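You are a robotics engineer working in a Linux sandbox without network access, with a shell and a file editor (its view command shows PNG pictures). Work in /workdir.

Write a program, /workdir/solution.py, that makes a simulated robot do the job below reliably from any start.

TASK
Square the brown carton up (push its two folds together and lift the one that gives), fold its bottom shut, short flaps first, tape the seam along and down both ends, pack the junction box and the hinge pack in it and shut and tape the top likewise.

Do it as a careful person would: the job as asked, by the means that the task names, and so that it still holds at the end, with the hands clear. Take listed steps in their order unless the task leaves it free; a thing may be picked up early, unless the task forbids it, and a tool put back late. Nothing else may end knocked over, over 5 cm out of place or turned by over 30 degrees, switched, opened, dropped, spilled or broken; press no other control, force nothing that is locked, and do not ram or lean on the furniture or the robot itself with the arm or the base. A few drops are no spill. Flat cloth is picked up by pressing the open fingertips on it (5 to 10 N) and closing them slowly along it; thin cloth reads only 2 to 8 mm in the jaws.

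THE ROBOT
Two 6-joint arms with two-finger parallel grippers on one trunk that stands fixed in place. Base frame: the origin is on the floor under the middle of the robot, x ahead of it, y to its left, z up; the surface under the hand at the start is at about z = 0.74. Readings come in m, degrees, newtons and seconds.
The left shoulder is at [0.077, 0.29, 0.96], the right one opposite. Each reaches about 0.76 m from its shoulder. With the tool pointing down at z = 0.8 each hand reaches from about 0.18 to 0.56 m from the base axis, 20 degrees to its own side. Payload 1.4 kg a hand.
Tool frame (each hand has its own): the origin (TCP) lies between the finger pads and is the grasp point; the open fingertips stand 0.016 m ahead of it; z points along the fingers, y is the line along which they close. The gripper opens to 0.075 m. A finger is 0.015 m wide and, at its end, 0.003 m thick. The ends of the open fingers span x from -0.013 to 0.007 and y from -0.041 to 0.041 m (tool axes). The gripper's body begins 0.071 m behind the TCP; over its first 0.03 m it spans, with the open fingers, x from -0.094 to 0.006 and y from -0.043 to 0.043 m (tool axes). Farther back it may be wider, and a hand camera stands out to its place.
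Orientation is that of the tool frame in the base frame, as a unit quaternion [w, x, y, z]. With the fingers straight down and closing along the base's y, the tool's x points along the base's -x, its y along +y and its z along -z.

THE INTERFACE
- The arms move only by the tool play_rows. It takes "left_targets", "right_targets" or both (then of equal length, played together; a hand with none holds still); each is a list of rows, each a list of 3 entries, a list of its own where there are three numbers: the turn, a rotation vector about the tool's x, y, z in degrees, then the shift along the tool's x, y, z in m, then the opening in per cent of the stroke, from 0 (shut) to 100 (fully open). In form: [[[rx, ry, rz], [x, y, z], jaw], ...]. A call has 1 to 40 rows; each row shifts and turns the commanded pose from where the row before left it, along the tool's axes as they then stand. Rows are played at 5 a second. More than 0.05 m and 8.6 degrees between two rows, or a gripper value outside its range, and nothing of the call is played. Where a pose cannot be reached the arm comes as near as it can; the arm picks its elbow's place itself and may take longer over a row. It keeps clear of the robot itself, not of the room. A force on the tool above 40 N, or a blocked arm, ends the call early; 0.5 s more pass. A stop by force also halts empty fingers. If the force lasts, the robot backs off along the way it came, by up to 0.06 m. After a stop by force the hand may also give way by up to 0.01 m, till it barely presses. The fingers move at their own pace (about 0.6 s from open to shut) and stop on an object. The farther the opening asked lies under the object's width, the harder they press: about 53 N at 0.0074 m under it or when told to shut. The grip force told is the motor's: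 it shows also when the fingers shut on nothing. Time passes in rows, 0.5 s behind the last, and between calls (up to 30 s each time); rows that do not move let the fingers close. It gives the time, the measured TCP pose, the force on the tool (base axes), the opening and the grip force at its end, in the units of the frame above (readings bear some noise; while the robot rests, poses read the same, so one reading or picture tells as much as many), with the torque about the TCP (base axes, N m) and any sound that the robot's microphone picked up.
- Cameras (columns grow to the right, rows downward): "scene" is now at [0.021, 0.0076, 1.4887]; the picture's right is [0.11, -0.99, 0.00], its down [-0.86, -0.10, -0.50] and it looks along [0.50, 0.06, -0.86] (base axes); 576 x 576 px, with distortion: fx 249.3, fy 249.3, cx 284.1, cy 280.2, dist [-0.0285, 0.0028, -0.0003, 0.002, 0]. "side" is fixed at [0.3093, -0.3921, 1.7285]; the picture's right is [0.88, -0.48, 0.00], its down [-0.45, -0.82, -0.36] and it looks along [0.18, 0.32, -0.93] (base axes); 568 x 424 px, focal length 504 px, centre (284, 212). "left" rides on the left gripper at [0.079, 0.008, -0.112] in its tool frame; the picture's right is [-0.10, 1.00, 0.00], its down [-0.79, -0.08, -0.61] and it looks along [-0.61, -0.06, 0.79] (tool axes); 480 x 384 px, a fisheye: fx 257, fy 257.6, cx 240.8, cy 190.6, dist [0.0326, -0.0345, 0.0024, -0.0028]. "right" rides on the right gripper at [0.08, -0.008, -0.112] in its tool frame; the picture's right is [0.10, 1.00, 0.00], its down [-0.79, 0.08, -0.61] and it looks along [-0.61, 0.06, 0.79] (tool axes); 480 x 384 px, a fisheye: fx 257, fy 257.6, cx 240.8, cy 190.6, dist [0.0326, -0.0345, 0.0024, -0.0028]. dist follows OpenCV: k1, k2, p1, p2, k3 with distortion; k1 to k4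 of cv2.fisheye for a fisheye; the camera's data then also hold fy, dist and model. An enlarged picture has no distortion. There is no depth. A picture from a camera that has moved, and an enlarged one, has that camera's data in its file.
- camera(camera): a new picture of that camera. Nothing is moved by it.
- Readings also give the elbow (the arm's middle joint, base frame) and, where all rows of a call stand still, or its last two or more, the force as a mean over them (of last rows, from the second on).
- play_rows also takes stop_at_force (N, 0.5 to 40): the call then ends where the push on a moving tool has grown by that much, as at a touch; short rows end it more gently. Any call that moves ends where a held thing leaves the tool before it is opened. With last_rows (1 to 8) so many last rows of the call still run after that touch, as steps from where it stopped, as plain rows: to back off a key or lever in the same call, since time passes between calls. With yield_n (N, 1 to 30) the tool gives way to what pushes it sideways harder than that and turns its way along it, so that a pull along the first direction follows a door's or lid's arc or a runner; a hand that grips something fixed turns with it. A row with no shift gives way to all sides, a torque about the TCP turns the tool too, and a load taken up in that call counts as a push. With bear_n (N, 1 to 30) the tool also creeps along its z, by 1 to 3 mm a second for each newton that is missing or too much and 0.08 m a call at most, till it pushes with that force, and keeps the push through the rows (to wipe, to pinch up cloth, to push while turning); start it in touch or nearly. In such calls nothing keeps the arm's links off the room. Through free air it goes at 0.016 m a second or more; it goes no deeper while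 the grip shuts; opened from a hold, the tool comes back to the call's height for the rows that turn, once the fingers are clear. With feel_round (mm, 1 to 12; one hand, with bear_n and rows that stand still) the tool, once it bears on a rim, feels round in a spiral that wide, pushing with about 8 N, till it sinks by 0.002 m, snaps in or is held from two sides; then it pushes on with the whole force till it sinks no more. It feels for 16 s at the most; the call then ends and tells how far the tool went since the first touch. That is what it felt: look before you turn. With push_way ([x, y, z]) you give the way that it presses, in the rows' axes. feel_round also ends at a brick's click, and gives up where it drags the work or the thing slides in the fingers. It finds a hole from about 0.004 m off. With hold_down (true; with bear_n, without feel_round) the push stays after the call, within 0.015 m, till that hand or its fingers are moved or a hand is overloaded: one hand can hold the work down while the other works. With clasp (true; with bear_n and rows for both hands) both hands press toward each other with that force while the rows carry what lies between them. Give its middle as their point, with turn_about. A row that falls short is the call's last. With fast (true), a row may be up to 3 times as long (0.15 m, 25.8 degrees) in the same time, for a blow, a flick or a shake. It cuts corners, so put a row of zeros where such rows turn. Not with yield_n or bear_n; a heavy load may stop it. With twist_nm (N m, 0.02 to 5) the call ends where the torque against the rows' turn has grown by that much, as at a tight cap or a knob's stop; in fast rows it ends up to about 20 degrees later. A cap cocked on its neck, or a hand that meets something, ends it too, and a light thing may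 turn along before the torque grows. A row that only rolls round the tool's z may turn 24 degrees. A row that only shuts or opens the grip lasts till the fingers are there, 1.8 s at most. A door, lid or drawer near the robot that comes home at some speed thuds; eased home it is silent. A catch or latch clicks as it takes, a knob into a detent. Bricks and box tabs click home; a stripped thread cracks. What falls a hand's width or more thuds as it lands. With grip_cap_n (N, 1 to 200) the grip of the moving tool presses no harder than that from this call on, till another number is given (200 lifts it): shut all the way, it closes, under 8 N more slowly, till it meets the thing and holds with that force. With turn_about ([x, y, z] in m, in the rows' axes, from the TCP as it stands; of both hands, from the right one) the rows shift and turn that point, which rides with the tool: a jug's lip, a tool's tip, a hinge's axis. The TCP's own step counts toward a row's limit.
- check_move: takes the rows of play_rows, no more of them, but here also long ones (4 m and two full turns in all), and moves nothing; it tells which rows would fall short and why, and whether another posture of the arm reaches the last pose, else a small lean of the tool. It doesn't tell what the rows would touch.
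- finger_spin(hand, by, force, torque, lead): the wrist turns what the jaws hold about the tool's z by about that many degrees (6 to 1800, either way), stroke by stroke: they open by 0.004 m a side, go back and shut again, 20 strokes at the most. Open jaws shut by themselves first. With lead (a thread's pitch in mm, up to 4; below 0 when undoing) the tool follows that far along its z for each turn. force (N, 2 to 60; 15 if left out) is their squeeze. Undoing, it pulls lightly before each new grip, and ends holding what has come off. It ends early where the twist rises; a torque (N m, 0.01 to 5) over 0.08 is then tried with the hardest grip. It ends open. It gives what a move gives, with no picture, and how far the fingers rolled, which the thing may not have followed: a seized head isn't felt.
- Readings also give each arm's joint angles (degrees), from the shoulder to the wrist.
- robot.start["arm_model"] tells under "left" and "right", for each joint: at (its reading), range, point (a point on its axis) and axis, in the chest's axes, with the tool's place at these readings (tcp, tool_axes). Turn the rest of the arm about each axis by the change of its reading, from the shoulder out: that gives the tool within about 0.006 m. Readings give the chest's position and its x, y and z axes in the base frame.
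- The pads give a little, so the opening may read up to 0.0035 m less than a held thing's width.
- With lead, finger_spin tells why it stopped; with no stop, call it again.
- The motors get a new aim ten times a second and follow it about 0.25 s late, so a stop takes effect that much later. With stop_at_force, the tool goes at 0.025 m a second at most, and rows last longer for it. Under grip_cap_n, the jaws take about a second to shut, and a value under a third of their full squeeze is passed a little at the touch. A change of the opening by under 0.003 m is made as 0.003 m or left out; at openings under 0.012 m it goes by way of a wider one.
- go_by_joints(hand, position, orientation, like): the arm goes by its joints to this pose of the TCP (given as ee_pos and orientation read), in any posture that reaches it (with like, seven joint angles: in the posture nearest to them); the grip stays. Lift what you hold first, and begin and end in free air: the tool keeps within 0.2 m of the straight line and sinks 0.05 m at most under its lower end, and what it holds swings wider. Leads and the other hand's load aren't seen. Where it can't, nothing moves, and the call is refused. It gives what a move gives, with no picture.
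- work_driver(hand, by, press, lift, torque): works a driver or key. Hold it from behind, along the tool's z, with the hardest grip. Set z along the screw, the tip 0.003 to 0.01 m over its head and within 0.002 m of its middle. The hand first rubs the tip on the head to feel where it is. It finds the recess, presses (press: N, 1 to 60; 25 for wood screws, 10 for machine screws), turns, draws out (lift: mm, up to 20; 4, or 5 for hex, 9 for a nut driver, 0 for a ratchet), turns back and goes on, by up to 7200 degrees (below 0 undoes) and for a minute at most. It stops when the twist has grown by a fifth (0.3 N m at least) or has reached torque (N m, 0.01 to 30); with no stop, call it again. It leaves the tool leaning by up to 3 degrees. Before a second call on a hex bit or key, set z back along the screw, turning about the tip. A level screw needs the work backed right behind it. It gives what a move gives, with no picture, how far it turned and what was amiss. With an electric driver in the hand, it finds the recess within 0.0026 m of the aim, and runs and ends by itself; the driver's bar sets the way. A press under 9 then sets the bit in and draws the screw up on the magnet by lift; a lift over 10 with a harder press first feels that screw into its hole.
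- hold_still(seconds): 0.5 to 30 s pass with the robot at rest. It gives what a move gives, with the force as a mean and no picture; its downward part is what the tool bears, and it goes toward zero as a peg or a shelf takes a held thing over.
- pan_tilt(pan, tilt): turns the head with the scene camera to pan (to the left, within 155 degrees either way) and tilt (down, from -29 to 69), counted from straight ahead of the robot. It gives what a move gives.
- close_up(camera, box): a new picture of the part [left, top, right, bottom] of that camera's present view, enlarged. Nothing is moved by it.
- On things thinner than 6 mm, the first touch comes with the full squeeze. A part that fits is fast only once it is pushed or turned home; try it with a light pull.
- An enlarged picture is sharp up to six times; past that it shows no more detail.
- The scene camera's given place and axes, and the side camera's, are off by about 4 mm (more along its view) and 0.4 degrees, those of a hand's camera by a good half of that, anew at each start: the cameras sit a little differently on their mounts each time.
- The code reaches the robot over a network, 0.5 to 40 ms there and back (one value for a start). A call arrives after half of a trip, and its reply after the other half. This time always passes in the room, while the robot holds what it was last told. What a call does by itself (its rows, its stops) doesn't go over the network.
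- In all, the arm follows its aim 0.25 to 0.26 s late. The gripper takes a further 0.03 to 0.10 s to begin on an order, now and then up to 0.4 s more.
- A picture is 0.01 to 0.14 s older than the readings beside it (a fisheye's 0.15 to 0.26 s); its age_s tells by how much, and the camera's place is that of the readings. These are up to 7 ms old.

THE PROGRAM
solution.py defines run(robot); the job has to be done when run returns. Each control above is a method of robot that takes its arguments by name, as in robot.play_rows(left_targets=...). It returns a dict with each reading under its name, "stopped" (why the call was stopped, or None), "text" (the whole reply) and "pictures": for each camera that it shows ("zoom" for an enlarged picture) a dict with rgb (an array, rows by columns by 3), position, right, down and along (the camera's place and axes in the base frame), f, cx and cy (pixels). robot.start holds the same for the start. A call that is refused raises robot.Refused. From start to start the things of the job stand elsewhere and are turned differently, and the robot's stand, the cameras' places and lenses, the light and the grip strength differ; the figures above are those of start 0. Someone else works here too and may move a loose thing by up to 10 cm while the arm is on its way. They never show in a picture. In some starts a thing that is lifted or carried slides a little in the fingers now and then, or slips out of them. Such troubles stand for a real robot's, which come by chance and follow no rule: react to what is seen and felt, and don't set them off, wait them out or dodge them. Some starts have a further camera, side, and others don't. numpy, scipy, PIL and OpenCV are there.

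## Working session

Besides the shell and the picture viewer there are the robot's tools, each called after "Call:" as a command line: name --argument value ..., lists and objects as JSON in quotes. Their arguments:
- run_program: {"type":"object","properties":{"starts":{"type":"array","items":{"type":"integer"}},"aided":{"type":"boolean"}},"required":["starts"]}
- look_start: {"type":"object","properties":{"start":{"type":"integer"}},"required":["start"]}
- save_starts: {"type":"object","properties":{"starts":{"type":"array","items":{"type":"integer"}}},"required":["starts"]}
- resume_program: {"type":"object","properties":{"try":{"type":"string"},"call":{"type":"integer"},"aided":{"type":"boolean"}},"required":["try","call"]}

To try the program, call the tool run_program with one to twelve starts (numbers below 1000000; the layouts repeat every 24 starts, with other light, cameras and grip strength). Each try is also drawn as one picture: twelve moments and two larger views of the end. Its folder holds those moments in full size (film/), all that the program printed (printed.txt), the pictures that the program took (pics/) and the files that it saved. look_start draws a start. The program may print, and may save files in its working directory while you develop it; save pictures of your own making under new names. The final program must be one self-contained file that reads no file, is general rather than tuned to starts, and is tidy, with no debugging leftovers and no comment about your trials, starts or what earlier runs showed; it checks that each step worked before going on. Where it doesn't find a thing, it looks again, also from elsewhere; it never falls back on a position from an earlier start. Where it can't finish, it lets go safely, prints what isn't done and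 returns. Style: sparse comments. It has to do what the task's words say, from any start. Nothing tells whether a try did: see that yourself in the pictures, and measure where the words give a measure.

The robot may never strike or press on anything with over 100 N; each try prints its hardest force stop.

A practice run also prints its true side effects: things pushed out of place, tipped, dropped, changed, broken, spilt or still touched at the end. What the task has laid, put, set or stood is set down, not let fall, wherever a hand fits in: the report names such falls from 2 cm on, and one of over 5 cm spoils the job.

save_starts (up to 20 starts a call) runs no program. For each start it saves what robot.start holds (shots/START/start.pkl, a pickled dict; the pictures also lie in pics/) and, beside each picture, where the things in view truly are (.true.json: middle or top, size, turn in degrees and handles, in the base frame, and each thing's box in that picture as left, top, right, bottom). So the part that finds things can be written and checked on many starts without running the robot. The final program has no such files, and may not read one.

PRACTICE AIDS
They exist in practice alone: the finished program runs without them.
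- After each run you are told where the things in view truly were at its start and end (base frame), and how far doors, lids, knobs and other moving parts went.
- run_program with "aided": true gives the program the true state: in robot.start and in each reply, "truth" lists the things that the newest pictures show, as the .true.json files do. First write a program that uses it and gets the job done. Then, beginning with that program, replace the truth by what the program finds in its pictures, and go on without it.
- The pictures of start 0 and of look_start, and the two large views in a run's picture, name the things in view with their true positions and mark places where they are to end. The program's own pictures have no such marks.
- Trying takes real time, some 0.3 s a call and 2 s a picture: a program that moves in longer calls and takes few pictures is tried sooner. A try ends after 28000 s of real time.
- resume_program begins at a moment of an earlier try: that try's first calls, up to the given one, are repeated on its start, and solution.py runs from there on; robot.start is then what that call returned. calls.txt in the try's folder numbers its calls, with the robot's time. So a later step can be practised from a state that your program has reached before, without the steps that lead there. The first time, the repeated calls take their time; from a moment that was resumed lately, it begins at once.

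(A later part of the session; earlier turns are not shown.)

```bash
cd /workdir && sed -n 1,330p src/work.py
```

```text
ORIGIN = np.zeros(3)
REST = {s: pose((0.36, k * 0.27 - 0.05, 1.03), down(-k * 15, 35)) for s, k in SIGN.items()}
NOSE, ROLLER, GUN_MIDDLE = vec(0.246, 0, -0.029), vec(0.2345, -0.0335, 0), vec(0.11, 0.015, 0)
GUN_PARTS = (ORIGIN, (0.064, 0.013, 0.016)), ((0.126, 0.027, 0), (0.055, 0.055, 0.029)), ((0.21, -0.022, 0), (0.038, 0.025, 0.029))
CORNERED = -130
ENDS = dict(left=7, right=5)
ROLLED = 63
FLEX = 0.09


def bent(flaps, changes):
    return np.array([changes.get(i, a) for i, a in enumerate(flaps)], float)


def rim(K, angle, i):
    """The middle of the crease of the standing carton's upper flap i; x points inward and z up."""
    W = K @ boards(angle, ())[i % 4][0]
    return pose(at(W, Y * CREASES[i % 2]), rot(Z, heading(W[:3, 2])))


def reared(t):
    return pose(NOSE, rot(Y, 52 * t)) @ pose(-NOSE)


def astride(flip, lean, tilt):
    """The tool in the axes of a rim, closing across it."""
    return rot(Y, -lean) @ down(flip * 90, tilt)


class Work(Job):
    drag = 1.0

    def fixtures(self):
        return [self.leaflet] + [(self.G @ pose(p), vec(*half)) for p, half in GUN_PARTS]

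    def around(self, *carton, but=None):
        solids = [(pose((0.5, 0, self.z - 0.1)), vec(1, 1, 0.1)), *self.fixtures()[:1 if but == "gun" else None]]
        solids += [solid for name, solid in self.things.items() if name != but]
        if carton:
            K, angle, flaps = carton
            solids += [(K @ P, half) for n, (P, half) in enumerate(boards(angle, flaps)) if n - 4 != but]
        return solids

    def choose_spot(self):
        """Where the carton is to stand: in good reach of both hands, with room to turn it and to lay it down to the right."""
        spots = grid(self.z)[200:440:4, 480:880:8].reshape(-1, 3)
        lacks = (0.11 - at(inv(self.bench), spots)[:, 0], 0.19 - distance(spots, [self.leaflet]), 0.115 - distance(spots - Y * 0.14, self.fixtures()[1:]))
        return spots[np.argmin(np.linalg.norm((spots[:, :2] - (0.475, -0.04)) / (0.03, 0.06), axis=1) + (np.maximum(lacks, 0) ** 2).sum(0) / 0.012 ** 2)]

    def flat_way(self, K):
        """Steps that bring the flat carton between the hands, clear of the leaflet and the gun."""
        ring = np.array([(u, v, 0) for u in np.linspace(-0.17, 0.17, 11) for v in np.linspace(-0.12, 0.12, 9) if max(abs(u) - 0.16, abs(v) - 0.11) > 0])
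        gun = self.fixtures()[1:]

        def cost(x):
            F = planar(x, self.z)
            lacks = (0.045 - distance(at(F, ring), [self.leaflet]).min(), 0.05 - distance(at(F, ring), gun).min(), -at(inv(self.bench) @ F, (0.055, -0.14, 0))[0])
            off = np.r_[(at(F, -0.07 * X)[:2] - (0.47, self.spot[1] - 0.02)) / (0.08, 0.1), wrap(x[2] + 86) / 22]
            return np.linalg.norm(off) + (np.maximum(lacks, 0) ** 2 / vec(0.025, 0.04, 0.04) ** 2).sum()

        way, steps = [vec(*K[:2, 3], heading(K[:3, 0]))], (np.indices((3, 3, 3)).reshape(3, -1).T - 1) * (0.01, 0.01, 3)
        while cost(best := min(way[-1] + steps, key=cost)) < cost(way[-1]) - 0.01:
            way.append(best)
        return np.array([planar(x, self.z + 0.011) for x in way])

    def slide(self, way):
        """Drags the flat carton along its way under the fingertips, as far as both hands reach."""
        bot, solids = self.bot, self.around()
        marks = np.array([(u, v, 0) for u in np.linspace(-0.145, 0.145, 7) for v in (-0.09, 0, 0.09)])
        paths, reach = {}, {}
        for s in SIDES:
            out = carried(way, marks) - BASE[s]
            paths[s] = np.array([[tip(BASE[s] + d, down(heading(d), np.interp(np.hypot(*d[:2]), (0.3, 0.5), (10, 30)))) for d in row] for row in out])
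            reach[s] = np.cumprod(ease(s, paths[s], solids[1:], 0.022) > 0.4, 0).sum(0)

        def merit(pair):
            n = min(reach[s][i] for s, i in zip(SIDES, pair))
            hands = [carried(paths[s][:n + 1:3, i], hull(0.022)[0][::2]) for s, i in zip(SIDES, pair)]
            return n * min(np.linalg.norm(np.diff(marks[list(pair)], axis=0)), 0.22) ** 2 * (np.linalg.norm(hands[0][:, None] - hands[1][:, :, None], axis=-1).min() > 0.045)

        pair = max(np.ndindex(len(marks), len(marks)), key=merit)
        chosen = dict(zip(SIDES, pair)) if merit(pair) else dict(right=np.argmax(reach["right"] - np.linalg.norm(marks, axis=1) * 100))
        paths = {s: paths[s][:min(reach[s][i] for s, i in chosen.items()), i] for s, i in chosen.items()}; print("slide", len(way), {s: (marks[i][:2].round(2).tolist(), len(paths[s])) for s, i in chosen.items()})
        self.travel(solids, dict.fromkeys(paths, 30), **{s: shifted(p[0], Z * 0.03) for s, p in paths.items()})
        bot.play(**{s: bot.line(s, pressing(s, p[0], -Z * 6), speed=0.07) + [pressing(s, T, (T - P)[:3, 3] * 170 - Z * 6) for P, T in zip(p, p[1:])] for s, p in paths.items()}, rest=1)
        bot.play(**{s: bot.line(s, bot.hand(s), shifted(bot.hand(s), Z * 0.05)) for s in paths})
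        self.travel(solids, **REST)
        self.see((way[len(paths["right"]) - 1] @ inv(way[0]) @ self.carton[0], *self.carton[1:]))

    def parking(self, name, half, zones):
        """The best place for a thing in the left hand's reach and out of the zones, and by how much it beats the present one."""
        others = [solid for n, solid in self.things.items() if n != name]
        spots = grid(self.z + half[2])[120:500:8, 680::8].reshape(-1, 3)
        places = np.array([self.things[name][0]] + [pose(p, rot(Z, heading(p - BASE["left"]))) for p in spots])
        points = carried(places, np.r_[CUBE, [Y, -Y]] * half * (1, 1, 0) - Z * half[2])
        x, y, _ = np.moveaxis(at(inv(self.bench), points), -1, 0)
        far = np.linalg.norm((places[:, :3, 3] - BASE["left"])[:, :2], axis=1)
        lacks = [0.02 - np.minimum(x, -y).min(1), abs(far - 0.47) - 0.12] + [gap - distance(points, solids).min(1) for gap, solids in ((0.025, zones), (0.04, others + [self.leaflet]))]
        cost = np.maximum(lacks, 0).T @ (4, 1, 1, 2) + 0.02 * abs(far - 0.45) + 0.01 * np.linalg.norm(places[:, :3, 3] - places[0, :3, 3], axis=1)
        return places[1 + cost[1:].argmin()], cost[0] - cost[1:].min()

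    def zones(self, way):
        return ([(F, vec(0.17, 0.12, 0.1)) for F in way[::-3]] + [(way[-1] @ pose(-X * 0.25), vec(0.1, 0.06, 0.1))]
                + [(pose(self.spot + Y * 0.03, rot(Z, yaw)), vec(0.15, 0.07, 0.1)) for yaw in range(0, 180, 45)])

    def draw(self, name):
        """Draws a far thing nearer under the pad of the upper finger."""
        bot, (P, half), solids, options = self.bot, self.things[name], self.around(*self.carton, but=name), []
        for s in SIDES:
            back = unit((BASE[s] - P[:3, 3]) * (1, 1, 0))
            p = P[:3, 3] + Z * half[2] + back * min((half[:2] - 0.014) / (abs(back @ P[:3, :2]) + 1e-9))
            pull = unit(unit((BASE["left"] - p) * (1, 1, 0)) + back) * 0.1
            for flip in (1, -1):
                pad = vec(0, -flip * 0.016, 0.016)
                for lean in (40, 50, 60):
                    ends = np.array([tip(p + d, down(heading(-back) + flip * 90, lean, heading(-back)), pad) for d in (Z * 0.035, ORIGIN, pull)])
                    options.append((ease(s, ends, solids[1:], 0.032).min(), s, pad, ends))
        score, s, pad, (over, on, end) = max(options, key=lambda option: option[0]); print("draw", s, round(score, 2), pad)
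        if score < 0:
            raise Halt("a thing to pack lies out of reach")
        self.travel(solids + [(P, half)], {s: 43}, **{**REST, s: over})
        bot.go(s, pressing(s, on, -Z * 3, pad), pressing(s, end, -Z * 3, pad), speed=0.05, rest=1); st("drawn", s)
        bot.go(s, shifted(bot.hand(s), Z * 0.06))
        self.things[name] = shifted(P, (end - on)[:3, 3]), half
        self.stand_back()

    def flat(self):
        K, angle, flaps = self.carton
        yaw = heading(K[:3, 0])
        return pose((*at(K, -X * arc(SHORT / 2, angle)[0])[:2], self.z), rot(Z, yaw)), yaw, angle, flaps

    def take_flap(self, back=0.0025):
        bot = self.bot
        C, yaw, *_ = self.flat()
        R = down(yaw + 180, 50, yaw + 90)
        hold = lambda h: tip(at(C, (0.075, 0.02, h)), down(-30, 45, -50))
        edge = lambda v, h: tip(at(C, (0.125, v, h)), R, vec(0, 0.0375, 0.016))
        self.move(left=hold(0.06), right=edge(-0.13, 0.04), jaws=dict(left=0, right=100))
        bot.play(left=bot.line("left", hold(0.02), speed=0.06), right=bot.line("right", edge(-0.128, 0.004), speed=0.06), rest=1); st("table", "left", "right")
        bot.go("right", edge(-0.107, 0.003), speed=0.02, rest=1); st("touch", "right")
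        bot.go("left", hold(0.009), pressing("left", hold(0.009), -Z * 16), speed=0.05, rest=1); st("press", "left", "right")
        A = bot.cmd["right"] @ pose(-Z * back)
        bot.go("right", A, rest=1)
        bot.go("right", A @ pose(-Y * 0.03), speed=0.02, rest=1); st("hooked", "right")
        bot.grip("right", 0, grip_cap_n=40); st("pinch", "right")
        bot.go("left", hold(0.012), hold(0.06)); st("free", "right")

    def crack_open(self):
        bot = self.bot
        C, yaw, _, flaps = self.flat()
        U = C[:3, 0]
        u, v, h = at(inv(C) @ bot.hand("right"), ORIGIN); print(u, v, h)
        stop = lambda h: tip(at(C, (-0.085, -0.02, h)), down(yaw + 80, 32, -45))
        self.move(left=stop(0.05))
        bot.go("left", stop(0.005), speed=0.05)

        def opened(a, push=20):
            c, s = arc(SHORT, a)
            T = pose(at(C, (u - SHORT + c, v, 0.048 + s)), down(yaw + 180, np.interp(a, (0, 45), (50, 58)), yaw + 90))
            return pressing("right", T, (c * Z - s * U) * push + Z, ORIGIN)

        bot.go("right", *[opened(a) for a in (15, 30, 45)], speed=0.05, rest=2); st("lifted", "right")
        bot.go("right", *[opened(a, 0) for a in (30, 15, 5)], speed=0.06); st("lowered", "right")
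        bot.grip("right", 60)
        bot.play(left=bot.line("left", stop(0.06)), right=bot.line("right", shifted(bot.cmd["right"] @ pose(-Z * 0.05), -Z * 0.01), shifted(bot.cmd["right"] @ pose(-Z * 0.05), Z * 0.06))); st("free")

    def push_folds(self):
        bot = self.bot
        C, yaw, angle, _ = self.flat()
        U = C[:3, 0]
        stop = lambda u, h: tip(at(C, (u, -0.01, h)), down(yaw + 90, 55, yaw + 20))

        def push(a, force=0.0, off=0.0):
            c, s = arc(1, a)
            u, h = (SHORT * c + 0.006, SHORT * s - 0.02) if a < 90 else (0.12 * c + 0.006 * s, 0.12 * s - 0.004 * c)
            along = (c * Z - s * U) - (c * U + s * Z) * np.interp(a, (20, 90, 130, 175), (2, 0.8, 0.8, 0))
            return pressing("right", tip(at(C, (0.1 + u + off, -0.01, BOARD + h)), down(yaw + 90, 25, yaw + 150)), unit(along) * force)

        self.move(left=stop(-0.12, 0.05), right=shifted(push(angle, 0, 0.025), Z * 0.05), jaws=dict(left=0, right=0))
        bot.play(left=bot.line("left", stop(-0.115, 0.004), stop(-0.098, 0.003), speed=0.05), right=bot.line("right", push(angle, 0, 0.02), push(angle), speed=0.05)); st("ready", "left", "right")
        left = [pressing("left", stop(-0.102, 0.003), U * 2)]
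        bot.play(left=left, right=[push(a, 1.5 + a / 45) for a in np.arange(angle, 120, 4)]); st("a120", "left", "right")
        angles = np.linspace(120, 142, 8)
        bot.play(left=[stop(u, 0.003) for u in np.linspace(-0.104, -0.125, 8)], right=[push(a, 1.5 + a / 45) for a in angles], rest=25); st("top", "left", "right")
        bot.play(right=[push(a) for a in np.arange(135, 75, -6)] + [push(80, 0, 0.02)], rest=2); st("back", "right")
        bot.play(left=bot.line("left", stop(-0.15, 0.02), stop(-0.16, 0.08)), right=bot.line("right", shifted(bot.cmd["right"], Z * 0.05))); st("free")

    def route(self, side, B, solids):
        bot = self.bot
        A, opening = bot.cmd[side], max(bot.opening(side), bot.jaw[side] * 0.00075)
        best = -np.inf, None
        clear = lambda T, up, back: shifted(T @ pose(-Z * back), Z * up)
        ways = [[]] + [[clear(T, up, back) for T in ends] for up, back in ((0, 0.05), (0.06, 0), (0.06, 0.05), (0.13, 0)) for ends in ((A,), (B,), (A, B))]
        ways += [[*way[:1], REST[side], *way[1:]] for way in ways[::3]]
        for way in ways:
            path = [A]
            for T in way + [B]:
                path += bot.swing(side, T, path[-1])
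            ramp = np.arange(len(path)) * 0.25
            loss = 0.0
            for weight, score in ((1, clearance(side, np.array(path), solids, opening, bot.cargo[side]) / 0.025), (0.3, ik(side, np.array(path))[1] / 8)):
                loss += weight * (np.minimum(np.minimum(score[0] + ramp / 3, score[-1] + ramp[::-1] / 3), 1) - score).max()
            if -loss > best[0]:
                best = -loss, path[1:]
            if loss < 0.1:
                break
        if best[0] < -0.4: print("!! route", side, best[0])
        return best[1]

    def travel(self, solids, jaws=None, **goals):
        return self.bot.play(**{s: self.route(s, T, solids) for s, T in goals.items()}, jaws=jaws, rest=1)

    def stand_back(self):
        self.travel(self.around(*self.carton), **PARK)

    def stand(self, K, angle, flaps, spot, yaws):
        """Tips the lying carton up by the upper flap of one end and stands it at a spot."""
        bot = self.bot
        shape = boards(angle, flaps)
        i = max((4, 6), key=lambda i: (K @ shape[4 + i][0])[2, 3])
        facing = heading(-K[:3, 1])
        foot = pose((*at(K, -Y * (HEIGHT if flaps[0] > 45 else CREASES[0] + FLAP))[:2], self.z), rot(Z, facing))
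        carton = lambda F, tilt: F @ pose(R=rot(Y, tilt)) @ inv(foot) @ K
        options = [(s, g, k) for s in (-0.05, -0.025, 0, 0.025, 0.05) for g in range(-45, 50, 15) for k in (1, -1)]
        grips = np.array([shape[4 + i][0] @ pose((s, FLAP / 2 - 0.032, 0), frame(rot(Z, g) @ -Y, k * Z)) for s, g, k in options])

        def hands(F, tilt, out=0.0):
            T = carton(F, np.clip(tilt, 30, 62)) @ grips
            T[:, :, 3] = (carton(F, tilt) @ pose(Y * out) @ grips)[:, :, 3]
            return T @ pose(-TIP)

        best = -np.inf,
        for yaw in yaws:
            goal = pose(spot, rot(Z, facing + wrap(yaw + 90 - facing, 180))) @ pose(-X * (SHORT / 2 + BOARD))
            for side in SIDES:
                score = np.min([ease(side, hands(F, tilt, out), self.around(carton(F, tilt), angle, flaps, but=i), 0.04)
                                for F, tilt, out in ((foot, 0, 0.06), (foot, 0, 0), (foot, 30, 0), (goal, 62, 0), (goal, 90, 0), (goal, 90, 0.05))], 0)
                score = np.minimum(score, 1) - [abs(s) * 4 + abs(g) / 200 + abs(yaw - yaws[0]) / 100 for s, g, _ in options]
                if score.max() > best[0]:
                    best = score.max(), side, score.argmax(), goal
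        score, side, n, goal = best; print("stand", round(score, 2), side, options[n], heading(goal[:3, 0]).round())
        hand = lambda *state: hands(*state)[n]
        self.travel(self.around(K, angle, flaps), {side: 66}, **{**REST, side: hand(foot, 0, 0.06)})
        bot.go(side, hand(foot, 0), speed=0.06); st("in", side)
        bot.play(**{side: [hand(foot, tilt) for tilt in range(3, 31, 3)]}); st("raised", side)
        bot.grip(side, 0, grip_cap_n=45); st("pinch", side)
        if bot.opening(side) < 0.001: snap(); raise Halt("missed")
        bot.go(side, hand(shifted(foot, Z * 0.025), 30), hand(shifted(goal, Z * 0.025), 62), speed=0.08, spin=25); st("over", side)
        bot.go(side, hand(goal, 62), speed=0.04); st("down", side)
        bot.grip(side, 30); st("loose", side)
        bot.play(**{side: [hand(goal, tilt) for tilt in range(64, 91, 2)]}, jaws={side: 45}); st("stood", side)
        bot.go(side, hand(goal, 90, 0.05), jaw=60, speed=0.06); st("free", side)
        self.travel(self.around(carton(goal, 90), angle, flaps), **REST)
        self.see((carton(goal, 90), angle, flaps), (K, angle, flaps))

    def stroke(self, K, angle, flaps, by):
        """Turns the shut carton on the spot with a fingertip on each of two opposite walls."""
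        bot, sense = self.bot, np.sign(by)
        yaw = heading(K[:3, 0])
        first = -90 - 14 * sense + wrap(yaw + 90 + 14 * sense, 90)
        by = sense * min(abs(by), 48 - sense * (first + 90))
        out, along = (LONG / 2 + BOARD, 0.04) if abs(wrap(first - yaw, 180)) < 45 else (SHORT / 2 + BOARD, 0.055)
        turns = np.linspace(0, by, 3 + int(abs(by) / 5))
        paths = {}
        for s in SIDES:
            walls = [pose(K[:3, 3], rot(Z, first + t + 180 * (s == "left"))) for t in turns]
            point = lambda n, gap: at(walls[n], (out + gap, sense * along, HEIGHT - 0.025))
            R, score = attitude(s, [(point(n, 0.004), self.around(pose(K[:3, 3], rot(Z, turns[n]) @ K[:3, :3]), angle, flaps)) for n in (0, len(turns) // 2, -1)], like=down(-SIGN[s] * 75, 55)); print("  att", s, round(score, 2), R[:, 2].round(1), R[:, 0].round(1))
            paths[s] = [pressing(s, touch(point(n, gap), walls[n][:3, 0], R), -walls[n][:3, 0] * (0 if gap else self.drag))
                        for n, gap in [(0, 0.022)] + [(n, 0) for n in range(len(turns))] + [(-1, 0.022)]]
        self.travel(self.around(K, angle, flaps), dict.fromkeys(SIDES, 0), **{s: p[0] for s, p in paths.items()}); st("ready", *SIDES)
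        bot.play(**{s: bot.line(s, p[1], speed=0.05) + p[2:-1] + p[-2:-1] + bot.line(s, p[-1], start=p[-2]) for s, p in paths.items()}); st(f"turned {yaw + by:.0f}", *SIDES)
        return by

    def centre(self, K, angle, flaps, spot, by):
        """Takes the shut carton's left and right corner between the open fingers and slides it to a spot."""
        bot = self.bot
        yaw = wrap(heading(K[:3, 0]) + 90, 180) - 90
        shift = np.r_[spot[:2] - K[:2, 3], 0]
        steps = np.linspace(0, 1, 3 + int(max(abs(by) / 4, np.linalg.norm(shift) / 0.01)))
        paths = {}
        for s in SIDES:
            def hand(t, gap):
                C = pose(K[:3, 3] + t * shift, rot(Z, yaw + t * by + 180 * (s == "left")))
                inward = heading(C[:3, 0]) - 135
                off = np.clip(wrap(-SIGN[s] * 65 - inward), -16, 16)
                R = down(inward + off, 52)
                p = at(C, (LONG / 2 + BOARD, SHORT / 2 + BOARD, HEIGHT - 0.028)) + rot(Z, inward - off) @ X * 0.0375 - rot(Z, inward) @ X * (gap + 0.004)
                return pressing(s, tip(p, R), rot(Z, inward - 10) @ X * (0 if gap else 1 + self.drag))
            paths[s] = [hand(0, 0.05)] + [hand(t, 0) for t in steps] + [hand(1, 0.05)]; print("  margin", s, ik(s, np.array(paths[s]))[1].min().round())
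        self.travel(self.around(K, angle, flaps), dict.fromkeys(SIDES, 100), **{s: p[0] for s, p in paths.items()}); st("ready", *SIDES)
        bot.play(**{s: bot.line(s, p[1], speed=0.06) for s, p in paths.items()}); st("clamped", *SIDES)
        bot.play(**{s: p[2:-1] for s, p in paths.items()}, rest=1); st("moved", *SIDES)
        bot.play(**{s: bot.line(s, p[-1], speed=0.08) for s, p in paths.items()}); st(f"centred {yaw + by:.0f} {spot}", *SIDES)

    def turn(self, spot, by):
        """Turns the shut carton, and slides it back to the spot while its corners stand right for that."""
        K, angle, flaps = self.see()
        for _ in range(9):
            yaw = heading(K[:3, 0])
            away, slant = np.linalg.norm((spot[:2] - K[:2, 3]) / (0.025, 0.045)) > 1, wrap(yaw - CORNERED, 180)
            if abs(by) < 7 and not away:
                return K, angle, flaps
            if away and -24 < slant < 32:
                tried = np.clip(slant + by, -20, 22) - slant
                self.centre(K, angle, flaps, spot, tried)
            else:
                tried = self.stroke(K, angle, flaps, -slant if abs(by) < 7 else by)
            K, angle, flaps = self.see()
            by -= tried + wrap(heading(K[:3, 0]) - yaw - tried, 180)
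        raise Halt("the carton does not turn")

    def topple(self, K, angle, flaps):
        """Lays the upside-down carton on its side: the left hand tips it, the right one stops its foot and then lets it down."""
        bot = self.bot
        tall, wide = HEIGHT + CREASES[0] + FLAP, SHORT + 2 * BOARD
        foot = pose((*K[:2, 3], self.z), rot(Z, -90 + wrap(heading(K[:3, 0]), 180))) @ pose(X * wide / 2)
        tilted = lambda a: foot @ pose(R=rot(Y, a))
        solids = lambda a: self.around(tilted(a) @ inv(foot) @ K, angle, flaps)
        spots = dict(push=(vec(-wide, 0, tall - 0.025), -X), stop=(vec(0, 0, 0.006), X), catch=(vec(-0.095, 0, tall), Z))
        place = lambda name, a, gap: at(tilted(a), spots[name][0] + spots[name][1] * gap)
        L, _ = attitude("left", [(place("push", a, 0.004), solids(a)) for a in (0, 45)], like=down(-70, 55))
        R, score = attitude("right", [(place("stop", 0, 0.004), solids(20))], like=down(70, 58) @ rot(Z, -90)); print(score, R.round(1))
        level = np.array([rot(tilted(68)[:3, 2], spin) @ down(heading(-foot[:3, 0]), lean) for spin in (0, -15, 15, -30, 30, -45, 45) for lean in (45, 35, 25)])
        C, score = attitude("right", [(place("catch", a, 0.01), solids(a)) for a in (40, 75)], 0.05, like=level[0], among=level); print(score, C.round(1))
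        finger = lambda name, a, gap=0.0: touch(place(name, a, gap), tilted(a)[:3, :3] @ spots[name][1], dict(push=L, stop=R, catch=C)[name])
        self.travel(solids(0), dict.fromkeys(SIDES, 0), left=finger("push", 0, 0.025), right=shifted(finger("stop", 0, 0.025), Z * 0.02))
        bot.play(left=bot.line("left", finger("push", 0, 0.008), speed=0.05), right=bot.line("right", finger("stop", 0, 0.015), finger("stop", 0, 0.004), speed=0.05)); st("ready", *SIDES)
        bot.play(left=[finger("push", a) for a in range(0, 23, 2)]); st("tilted", *SIDES)
        out = shifted(finger("stop", 0, 0.11), Z * 0.04)
```

```bash
cd /workdir && sed -n 330,600p src/work.py
```

```text
        out = shifted(finger("stop", 0, 0.11), Z * 0.04)
        bot.go("right", out)
        bot.go("right", shifted(out, Z * 0.19), shifted(finger("catch", 60), Z * 0.05), finger("catch", 42, 0.008), jaw=66); st("catch", *SIDES)
        bot.play(left=[finger("push", a) for a in range(24, 45, 2)]); st("tipped", *SIDES); snap(0.5, "scene")
        for r in (range(42, 60, 3), range(60, 76, 3)):
            bot.play(left=bot.line("left", finger("push", 44, 0.04)), right=[finger("catch", a) for a in r]); st("down", *SIDES)
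        bot.go("right", shifted(finger("catch", 75), foot[:3, 0] * 0.08 + Z * 0.01)); st("free", *SIDES)
        self.travel(solids(90), **REST)
        self.see((tilted(90) @ inv(foot) @ K, angle, flaps), (K, angle, flaps))

    def fold(self, K, angle, flaps, top=100):
        """Folds both short flaps in, each with the pad of an open finger."""
        bot, start = self.bot, min(flaps[5], flaps[7])

        def hand(s, tilt, a, gap=0.002, force=0.0):
            E = rim(K, angle, ENDS[s])
            R = E[:3, :3] @ astride(SIGN[s], np.interp(a, (0, 60), (25, 35)), tilt)
            point = vec(0.006 * np.clip(tilt / 20, 0, 1), SIGN[s] * 0.019, 0.016)
            T = tip(at(E, rot(Y, a) @ (-gap, -SIGN[s] * 0.022, 0.051)), R, point)
            return pressing(s, T, E[:3, :3] @ rot(Y, max(a - 10, 0)) @ X * force, point) if force else T, point

        def felt(s):
            x, _, z = at(inv(rim(K, angle, ENDS[s])) @ bot.hand(s), hand(s, tilts[s], 0)[1])
            return vec(z - 0.002, x)

        options = np.arange(0, 45, 4)
        tilts = {s: options[np.argmax(np.min([ease(s, np.array([hand(s, tilt, a)[0] for tilt in options]), self.around(K, angle, bent(flaps, {5: a, 7: a}), but=i), 0.038)
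                                              for a in np.linspace(start, top, 4)], 0))] for s, i in ENDS.items()}; print("fold", tilts)
        ready = {s: hand(s, tilts[s], flaps[i], 0.014)[0] for s, i in ENDS.items()}
        self.travel(self.around(K, angle, flaps), dict.fromkeys(SIDES, 51), **{s: shifted(T, Z * 0.03) for s, T in ready.items()})
        bot.play(**{s: bot.line(s, T, hand(s, tilts[s], start, force=1)[0], speed=0.04) for s, T in ready.items()}); st("touch", *SIDES)
        now, force = start, 2.5
        for _ in range(14):
            aim = min(now + 14, top)
            ok = bot.play(**{s: [blend(bot.cmd[s], hand(s, tilts[s], aim, force=force)[0], t) for t in (0.5, 1)] for s in SIDES})
            now = heading(felt("left") + felt("right")); st(f"fold {now:.0f} {force:.1f}", *SIDES)
            force = np.clip(force + np.clip((aim - now - 3) / 5, -1, 2), 1, 8)
            if not ok or now > top - 6:
                break
        self.robot.hold_still(seconds=3)
        bot.play(**{s: [hand(s, tilts[s], top - 25 * t, force=force * max(0, 0.6 - t))[0] for t in np.linspace(0.2, 1, 5)] for s in SIDES})
        bot.play(**{s: bot.line(s, shifted(bot.cmd[s], Z * 0.05), speed=0.07) for s in SIDES}); st("released", *SIDES)

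    def nip(self, K, angle, flaps):
        """Squeezes the right short flap toward its wall so that it stays down; the left hand holds the other one down."""
        bot = self.bot
        E, F = rim(K, angle, 5), rim(K, angle, 7)
        options = [(lean, tilt, aside) for lean in (10, 15, 20) for tilt in range(-16, 33, 4) for aside in (0, 0.012, 0.024, 0.036)]
        hand = lambda lean, tilt, aside, inside, h, wide: tip(at(E, (inside, aside, h)), E[:3, :3] @ astride(-1, lean, tilt), vec(0, wide / 2, 0.016))
        way = (0.036, 0.055, 0.056), (0.036, -0.042, 0.056), (0.028, -0.042, 0.029)
        solids = self.around(K, angle, bent(flaps, {5: 180, 7: 95}))
        score = np.min([ease("right", np.array([hand(*o, *w) for o in options]), solids, w[2] + 0.012) for w in way], 0); print("nip", score.max().round(2), options[score.argmax()])
        over, deep, shut = (hand(*options[score.argmax()], *w) for w in way)
        L, score = attitude("left", [(at(F, (0.034, aside, 0.004)), self.around(K, angle, bent(flaps, {4: far, 5: 90, 6: near}), but=7))
                                     for aside, far, near in ((-0.025, 40, 0), (-0.025, 64, 0), (0.005, 31, 40))], like=down(heading(F[:3, 0]) + 22, 50)); print("hold", score.round(2), L[:, 2].round(1), L[:, 0].round(1))
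        hold = lambda h: touch(at(F, (0.034, -0.025, h)), Z, L)
        self.travel(self.around(K, angle, flaps), dict(left=0, right=75), left=hold(0.055), right=over)
        bot.play(left=bot.line("left", pressing("left", hold(-0.005), -Z * 3), speed=0.04), right=bot.line("right", pressing("right", deep, -Z * 2), speed=0.04), rest=1); st("deep", *SIDES)
        bot.settle(right=deep); st("settled", *SIDES)
        bot.go("right", shifted(bot.cmd["right"], (shut - deep)[:3, 3]), jaw=39, rest=25, grip_cap_n=200); st("nipped", *SIDES)
        bot.go("right", deep, over, jaw=75, speed=0.05); st("free", *SIDES)

    def pinch(self, K, angle, flaps, i):
        """Pinches a long flap at its right corner; gives the hand's way between two angles of the flap."""
        bot, E, flip = self.bot, rim(K, angle, i), i - 5
        hand = lambda lead, tilt, a: E @ pose(rot(Y, a) @ (0, -0.086 * flip, 0.057), astride(flip, -max(a, lead), tilt))
        options = [(lead, tilt) for lead in (-12, 0, 12, 24) for tilt in range(0, 100, 5)]
        score = np.min([ease("right", np.array([hand(*o, a) for o in options]) @ pose(-Z * back), self.around(K, angle, bent(flaps, {i: a}), but=i), wide)
                        for a, back, wide in ((flaps[i], 0.05, 0.04), (flaps[i], 0, 0.04), (30, 0.05, 0.02), (45, 0, 0), (ROLLED, 0, 0))], 0)
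        score = np.minimum(score, 1) - [abs(lead) / 150 + abs(tilt - 65) / 500 for lead, tilt in options]; print("roll", score.max().round(2), options[score.argmax()])
        way = lambda a: hand(*options[score.argmax()], a)
        self.travel(self.around(K, angle, flaps), dict(right=53), right=way(flaps[i]) @ pose(-Z * 0.05))
        bot.go("right", way(flaps[i]), speed=0.06)
        bot.grip("right", 0, grip_cap_n=45); st("pinch", *SIDES)
        return lambda a, b, down: [pressing("right", way(a + t * (b - a)), -Z * np.interp(t, (0, 1), down), ORIGIN) for t in np.linspace(0, 1, 2 + int(abs(b - a) / 5))]

    def roll(self, K, angle, flaps):
        """Rolls the long flaps in one after the other; then the left hand catches both."""
        bot = self.bot

        def let_go():
            bot.grip("right", 25)
            bot.go("right", bot.cmd["right"] @ pose(-Z * 0.055)); st("free", *SIDES)

        way = self.pinch(K, angle, flaps, 4)
        bot.play(right=way(flaps[4], ROLLED, (0, 2.5)), rest=20); st("rolled", *SIDES)
        bot.play(right=way(ROLLED, 32, (2.5, 0)))
        let_go()
        bot.go("left", shifted(bot.cmd["left"], -K[:3, 2] * 0.03), speed=0.04); st("slid", "left")
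        way = self.pinch(K, angle, bent(flaps, {4: 32}), 6)
        bot.play(right=way(flaps[6], 42, (0, 3.5))); st("rolled", *SIDES); snap()
        bot.go("left", shifted(bot.hand("left") @ pose(-Z * 0.06), Z * 0.005), speed=0.06); st("out", *SIDES)
        bot.play(right=way(42, ROLLED, (3.5, 4))); st("rolled", *SIDES)
        self.straddle(K, angle, bent(flaps, {4: 32, 6: ROLLED})); snap()
        bot.play(right=way(ROLLED, 45, (4, 0))); st("back", *SIDES)
        let_go()
        self.press(K)

    def lid_hold(self, K, h, aside=0.0, u=-0.068):
        return tip(at(K, (u, HEIGHT + h, aside)), down(heading(K[:3, 0]) + 22, 50), vec(0.006, 0, 0.016))

    def straddle(self, K, angle, flaps):
        aside = FLAP / 2 * (np.sin(np.radians(flaps[4])) - np.sin(np.radians(flaps[6])))
        self.travel(self.around(K, angle, flaps), dict(left=100), left=self.lid_hold(K, 0.08, aside)); st("over", "left")
        self.bot.go("left", self.lid_hold(K, 0.045, aside), self.lid_hold(K, 0.035), speed=0.04); st("astride", "left")

    def press(self, K):
        """Presses both long flaps flat with the left hand and keeps it there."""
        self.bot.go("left", pressing("left", self.lid_hold(K, 0.015), -Z * 6), speed=0.04, jaw=75); st("on", "left")
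        self.bot.go("left", pressing("left", self.lid_hold(K, 0), -Z * 16), speed=0.05, jaw=55, rest=1); st("on", "left")

    def shut(self):
        K, angle, flaps = self.carton
        self.fold(K, angle, flaps)
        K, angle, flaps = self.see((K, angle, bent(flaps, {5: 55, 7: 55})))
        self.nip(K, angle, flaps)
        K, angle, flaps = self.see((K, angle, bent(flaps, {5: 90, 7: 90})))
        self.roll(K, angle, flaps)
        self.see((K, angle, np.r_[flaps[:4], [90] * 4]))

    def gun_way(self, G, grip):
        """The hand's poses as the gun, loosely held, is stood up on its nose."""
        yaw = heading(G[:3, 0])
        first = max(range(0, 45, 5), key=lambda lean: min(ik("right", pose(at(G, grip + Z * h), down(yaw, lean)))[1] for h in (0, 0.08)) - lean / 4)
        return [pose(at(G @ reared(t), grip), down(yaw, first + (75 - first) * t)) for t in np.linspace(0, 1, 18)]

    def take_gun(self, solids):
        bot, G = self.bot, self.gun()
        way = self.gun_way(G, vec(-0.003, 0, -0.003))
        self.travel(solids, dict(right=80), right=shifted(way[0], Z * 0.07))
        bot.go("right", way[0], speed=0.06)
        bot.grip("right", 0, grip_cap_n=6)
        bot.load["right"] = 2.2, ORIGIN
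        bot.play(right=way, rest=2)
        bot.grip("right", 0, grip_cap_n=200)
        self.H = inv(way[-1]) @ G @ reared(1)
        bot.load["right"] = 3.3, at(self.H, GUN_MIDDLE)
        bot.go("right", shifted(way[-1], Z * 0.12)); gst(bot, "lifted")

    def lay_gun(self, G):
        bot = self.bot
        way = self.gun_way(G, inv(self.H)[:3, 3] * (1, 0, 1))
        T = G @ reared(1) @ inv(self.H)
        self.move(right=shifted(T, Z * 0.12))
        bot.go("right", shifted(T, Z * 0.03))
        bot.go("right", T, speed=0.03, rest=1); gst(bot, "nose")
        bot.load["right"] = 1.0, ORIGIN
        bot.grip("right", 0, grip_cap_n=6)
        bot.play(right=bot.line("right", way[-1]) + way[::-1], rest=1); gst(bot, "laid")
        bot.load["right"] = 0.0, TIP
        bot.grip("right", 70, grip_cap_n=200)
        bot.go("right", shifted(way[0], Z * 0.08))

    def tape(self, K):
        """Draws tape from the seam's middle to its right end and down that end."""
        bot, U, fix = self.bot, K[:3, 0], np.zeros(3)
        R = rot(Z, heading(-U) - 5) @ rot(Y, 35) @ rot(X, 90)
        place = lambda u, h: tip(at(K, (u, HEIGHT + h, 0)) + fix, R, ROLLER) @ inv(self.H)

        def lead(u, h, way=ORIGIN, force=0.0, left=None):
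            roller = at(self.H, ROLLER)
            T = pressing("right", place(u, h), way * force, roller)
            bot.play(left=left, right=bot.line("right", T, speed=0.06))
            error = at(K, (u, HEIGHT + h, 0)) - at(bot.hand("right") + FLEX * (place(u, h) - T), roller)
            fix[:] = np.clip(fix + 0.45 * (error - way * (error @ way)), -0.04, 0.04); gs(bot, error @ K[:3, :3] * -1000)
            return -error[2]

        self.move(right=place(0.12, 0.07))
        bot.go("right", place(-0.015, 0.04), rest=1); gst(bot, "over")
        self.H = inv(bot.hand("right")) @ guntruth(bot)
        lead(-0.015, 0.018)
        lead(-0.015, 0.012, -Z, 3)
        K = shifted(K, Z * np.median([lead(u, 0.012, -Z, 7) for u in np.linspace(-0.015, 0.095, 9)]))
        lead(0.098, 0.012, -Z)
        lead(0.126, 0.012, left=bot.line("left", pressing("left", self.lid_hold(K, 0, u=-0.025), -Z * 19)))
        for _ in range(3):
            lead(0.126, -0.024)
            lead(0.12, -0.024)
            steps = [(-0.024, force) for force in (0, 1.5, 3, 4.5)] + [(-depth, 5) for depth in (0.018, 0.012, 0.01, 0.02, 0.03, 0.04, 0.048, 0.055)]
            if all(h + lead(0.116, h, -U, force) < -0.001 for h, force in steps):
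                break
            bot.go("right", place(0.126, 0.012))
        lead(0.116, -0.056, -U)
        bot.go("right", place(0.135, -0.05), place(0.135, 0.07))

    def slots(self, K, half, far):
        """Ways of a thing onto the carton's floor along its far or near wall, leaned to give the fingers room."""
        floor = pose(at(K, -Y * (CREASES[1] - BOARD / 2)), rot(Z, heading(K[:3, 0])))
        across = np.cross(K[:3, 3] - BASE["left"], Z)
        ends = [floor @ pose((u, far * (0.033 - half[1]), 0.003), rot(X, far * lean)) @ pose((0, far * half[1], half[2])) for u in (-0.03, -0.022) for lean in (12, 16, 20)]
        return [[blend(pose(at(floor, (-0.012, 0, 0.225)), rot(across, lean) @ Q[:3, :3]), Q, t) for t in (0, 0.5, 0.85, 1)] for lean in (15, 30, 45) for Q in ends]

    def grasp(self, P, half, ways, solids):
        """The best grip across a thing's width for taking it from P along one of the ways."""
        options = [(along, lean, flip) for along in (0, -0.012, 0.012, -0.024) for lean in range(-24, 62, 6) for flip in (0, 180)]
        grips = np.array([pose(R=rot(Z, flip)) @ pose((along, 0, half[2] - 0.007 - abs(lean) / 8000), down(0, lean)) for along, lean, flip in options])
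        alike = P, P @ pose(R=rot(Z, 180))
        take = np.min([[ease("left", shifted(Q, Z * h) @ grips, solids, 0.075) for Q in alike] for h in (0, 0.05)], 0)
        score = np.array([np.min([take.max(0), *(ease("left", Q @ grips, solids, 2 * half[1] + 0.008) for Q in way)], 0) for way in ways])
        way, grip = np.unravel_index(np.argmax(np.minimum(score, 0.7) - [abs(along) * 8 + abs(lean) / 500 for along, lean, _ in options]), score.shape); print("grasp", score[way, grip].round(2), way, options[grip])
        return score[way, grip], alike[take[:, grip].argmax()], grips[grip], ways[way]

    def carry(self, name, ways):
        """Takes a thing along one of the ways with the left hand and sets it down. False if no grip serves."""
        bot, (P, half), solids = self.bot, self.things[name], self.around(*self.carton, but=name)
        score, P, grip, way = self.grasp(P, half, ways, solids)
        if score < 0.2:
            return False
        self.travel(solids + [(P, half)], dict(left=100), right=REST["right"], left=shifted(P, Z * 0.05) @ grip)
        cam = self.glance("left"); print("there", cv2.mean(cam["wood"], cover(cam, [at(P, CUBE[1::2] * half)]))[0])
        if cv2.mean(cam["wood"], cover(cam, [at(P, CUBE[1::2] * half)]))[0] < 1.3:
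            bot.go("left", P @ grip, speed=0.07)
            bot.grip("left", 0, grip_cap_n=18); st("taken", "left")
            if abs(bot.opening("left") - 2 * half[1]) < 0.008:
                bot.load["left"], bot.cargo["left"] = (1.3, inv(grip)[:3, 3]), at(inv(grip), CUBE * half)
                if bot.go("left", shifted(P, Z * 0.035) @ grip) and self.travel(solids, left=way[0] @ grip) and bot.go("left", *[Q @ grip for Q in way[1:-1]], speed=0.08):
                    bot.go("left", way[-1] @ grip, speed=0.03); st("down", "left")
                    self.things[name] = way[-1], half
                    bot.load["left"] = 0.0, TIP
                    bot.grip("left", min(100, (bot.opening("left") + 0.009) / 0.00075))
                    bot.go("left", bot.cmd["left"] @ pose(-Z * 0.03), speed=0.04)
                    bot.go("left", *[Q @ grip @ pose(-Z * 0.015) for Q in way[-3::-1]])
            bot.load["left"], bot.cargo["left"] = (0.0, TIP), np.zeros((0, 3))
            bot.grip("left", 100, grip_cap_n=200)
        self.travel(self.around(*self.carton), left=PARK["left"])
        return True

    def park(self, name, zones, anyway=False):
        for _ in range(6):
            P, half = self.good(name)
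            Q, gain = self.parking(name, half, zones)
            if gain < 0.015 and not anyway:
                return
            if self.carry(name, [[shifted(Q, Z * h) for h in (0.04, 0.012, 0)]]):
                anyway = False
            else:
                self.draw(name)

    def lay_out(self):
        """Clears the goods away and brings the flat carton between the hands."""
        for _ in range(6):
            way = self.flat_way(self.carton[0])
            for name in sorted(GOODS, key=lambda name: self.things[name][0][0, 3]):
                if self.parking(name, self.things[name][1], self.zones(way))[1] > 0.015:
                    self.park(name, self.zones(way))
            way = self.flat_way(self.see()[0])
            if len(way) < 4:
                return
            self.slide(way)

    def square(self):
        for back in (0.0025, 0.001, 0.003, 0, 0.002, 0.001, 0, 0.002):
            angle = self.carton[1]
            if angle > 84:
                return
            if angle > 12:
                self.push_folds()
                angle = 90
            else:
                self.lay_out()
                self.take_flap(back)
                if self.bot.opening("right") > 0.001:
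                    self.crack_open()
                    angle = 20
            K, before, flaps = self.carton
            self.carton = K @ pose(X * (arc(SHORT / 2, angle)[0] - arc(SHORT / 2, before)[0])), angle, flaps
            self.travel(self.around(*self.carton), **REST)
            self.see(self.carton, (K, before, flaps))

    def pack(self, name, far):
        self.carry(name, self.slots(self.see()[0], self.good(name)[1], far))
```

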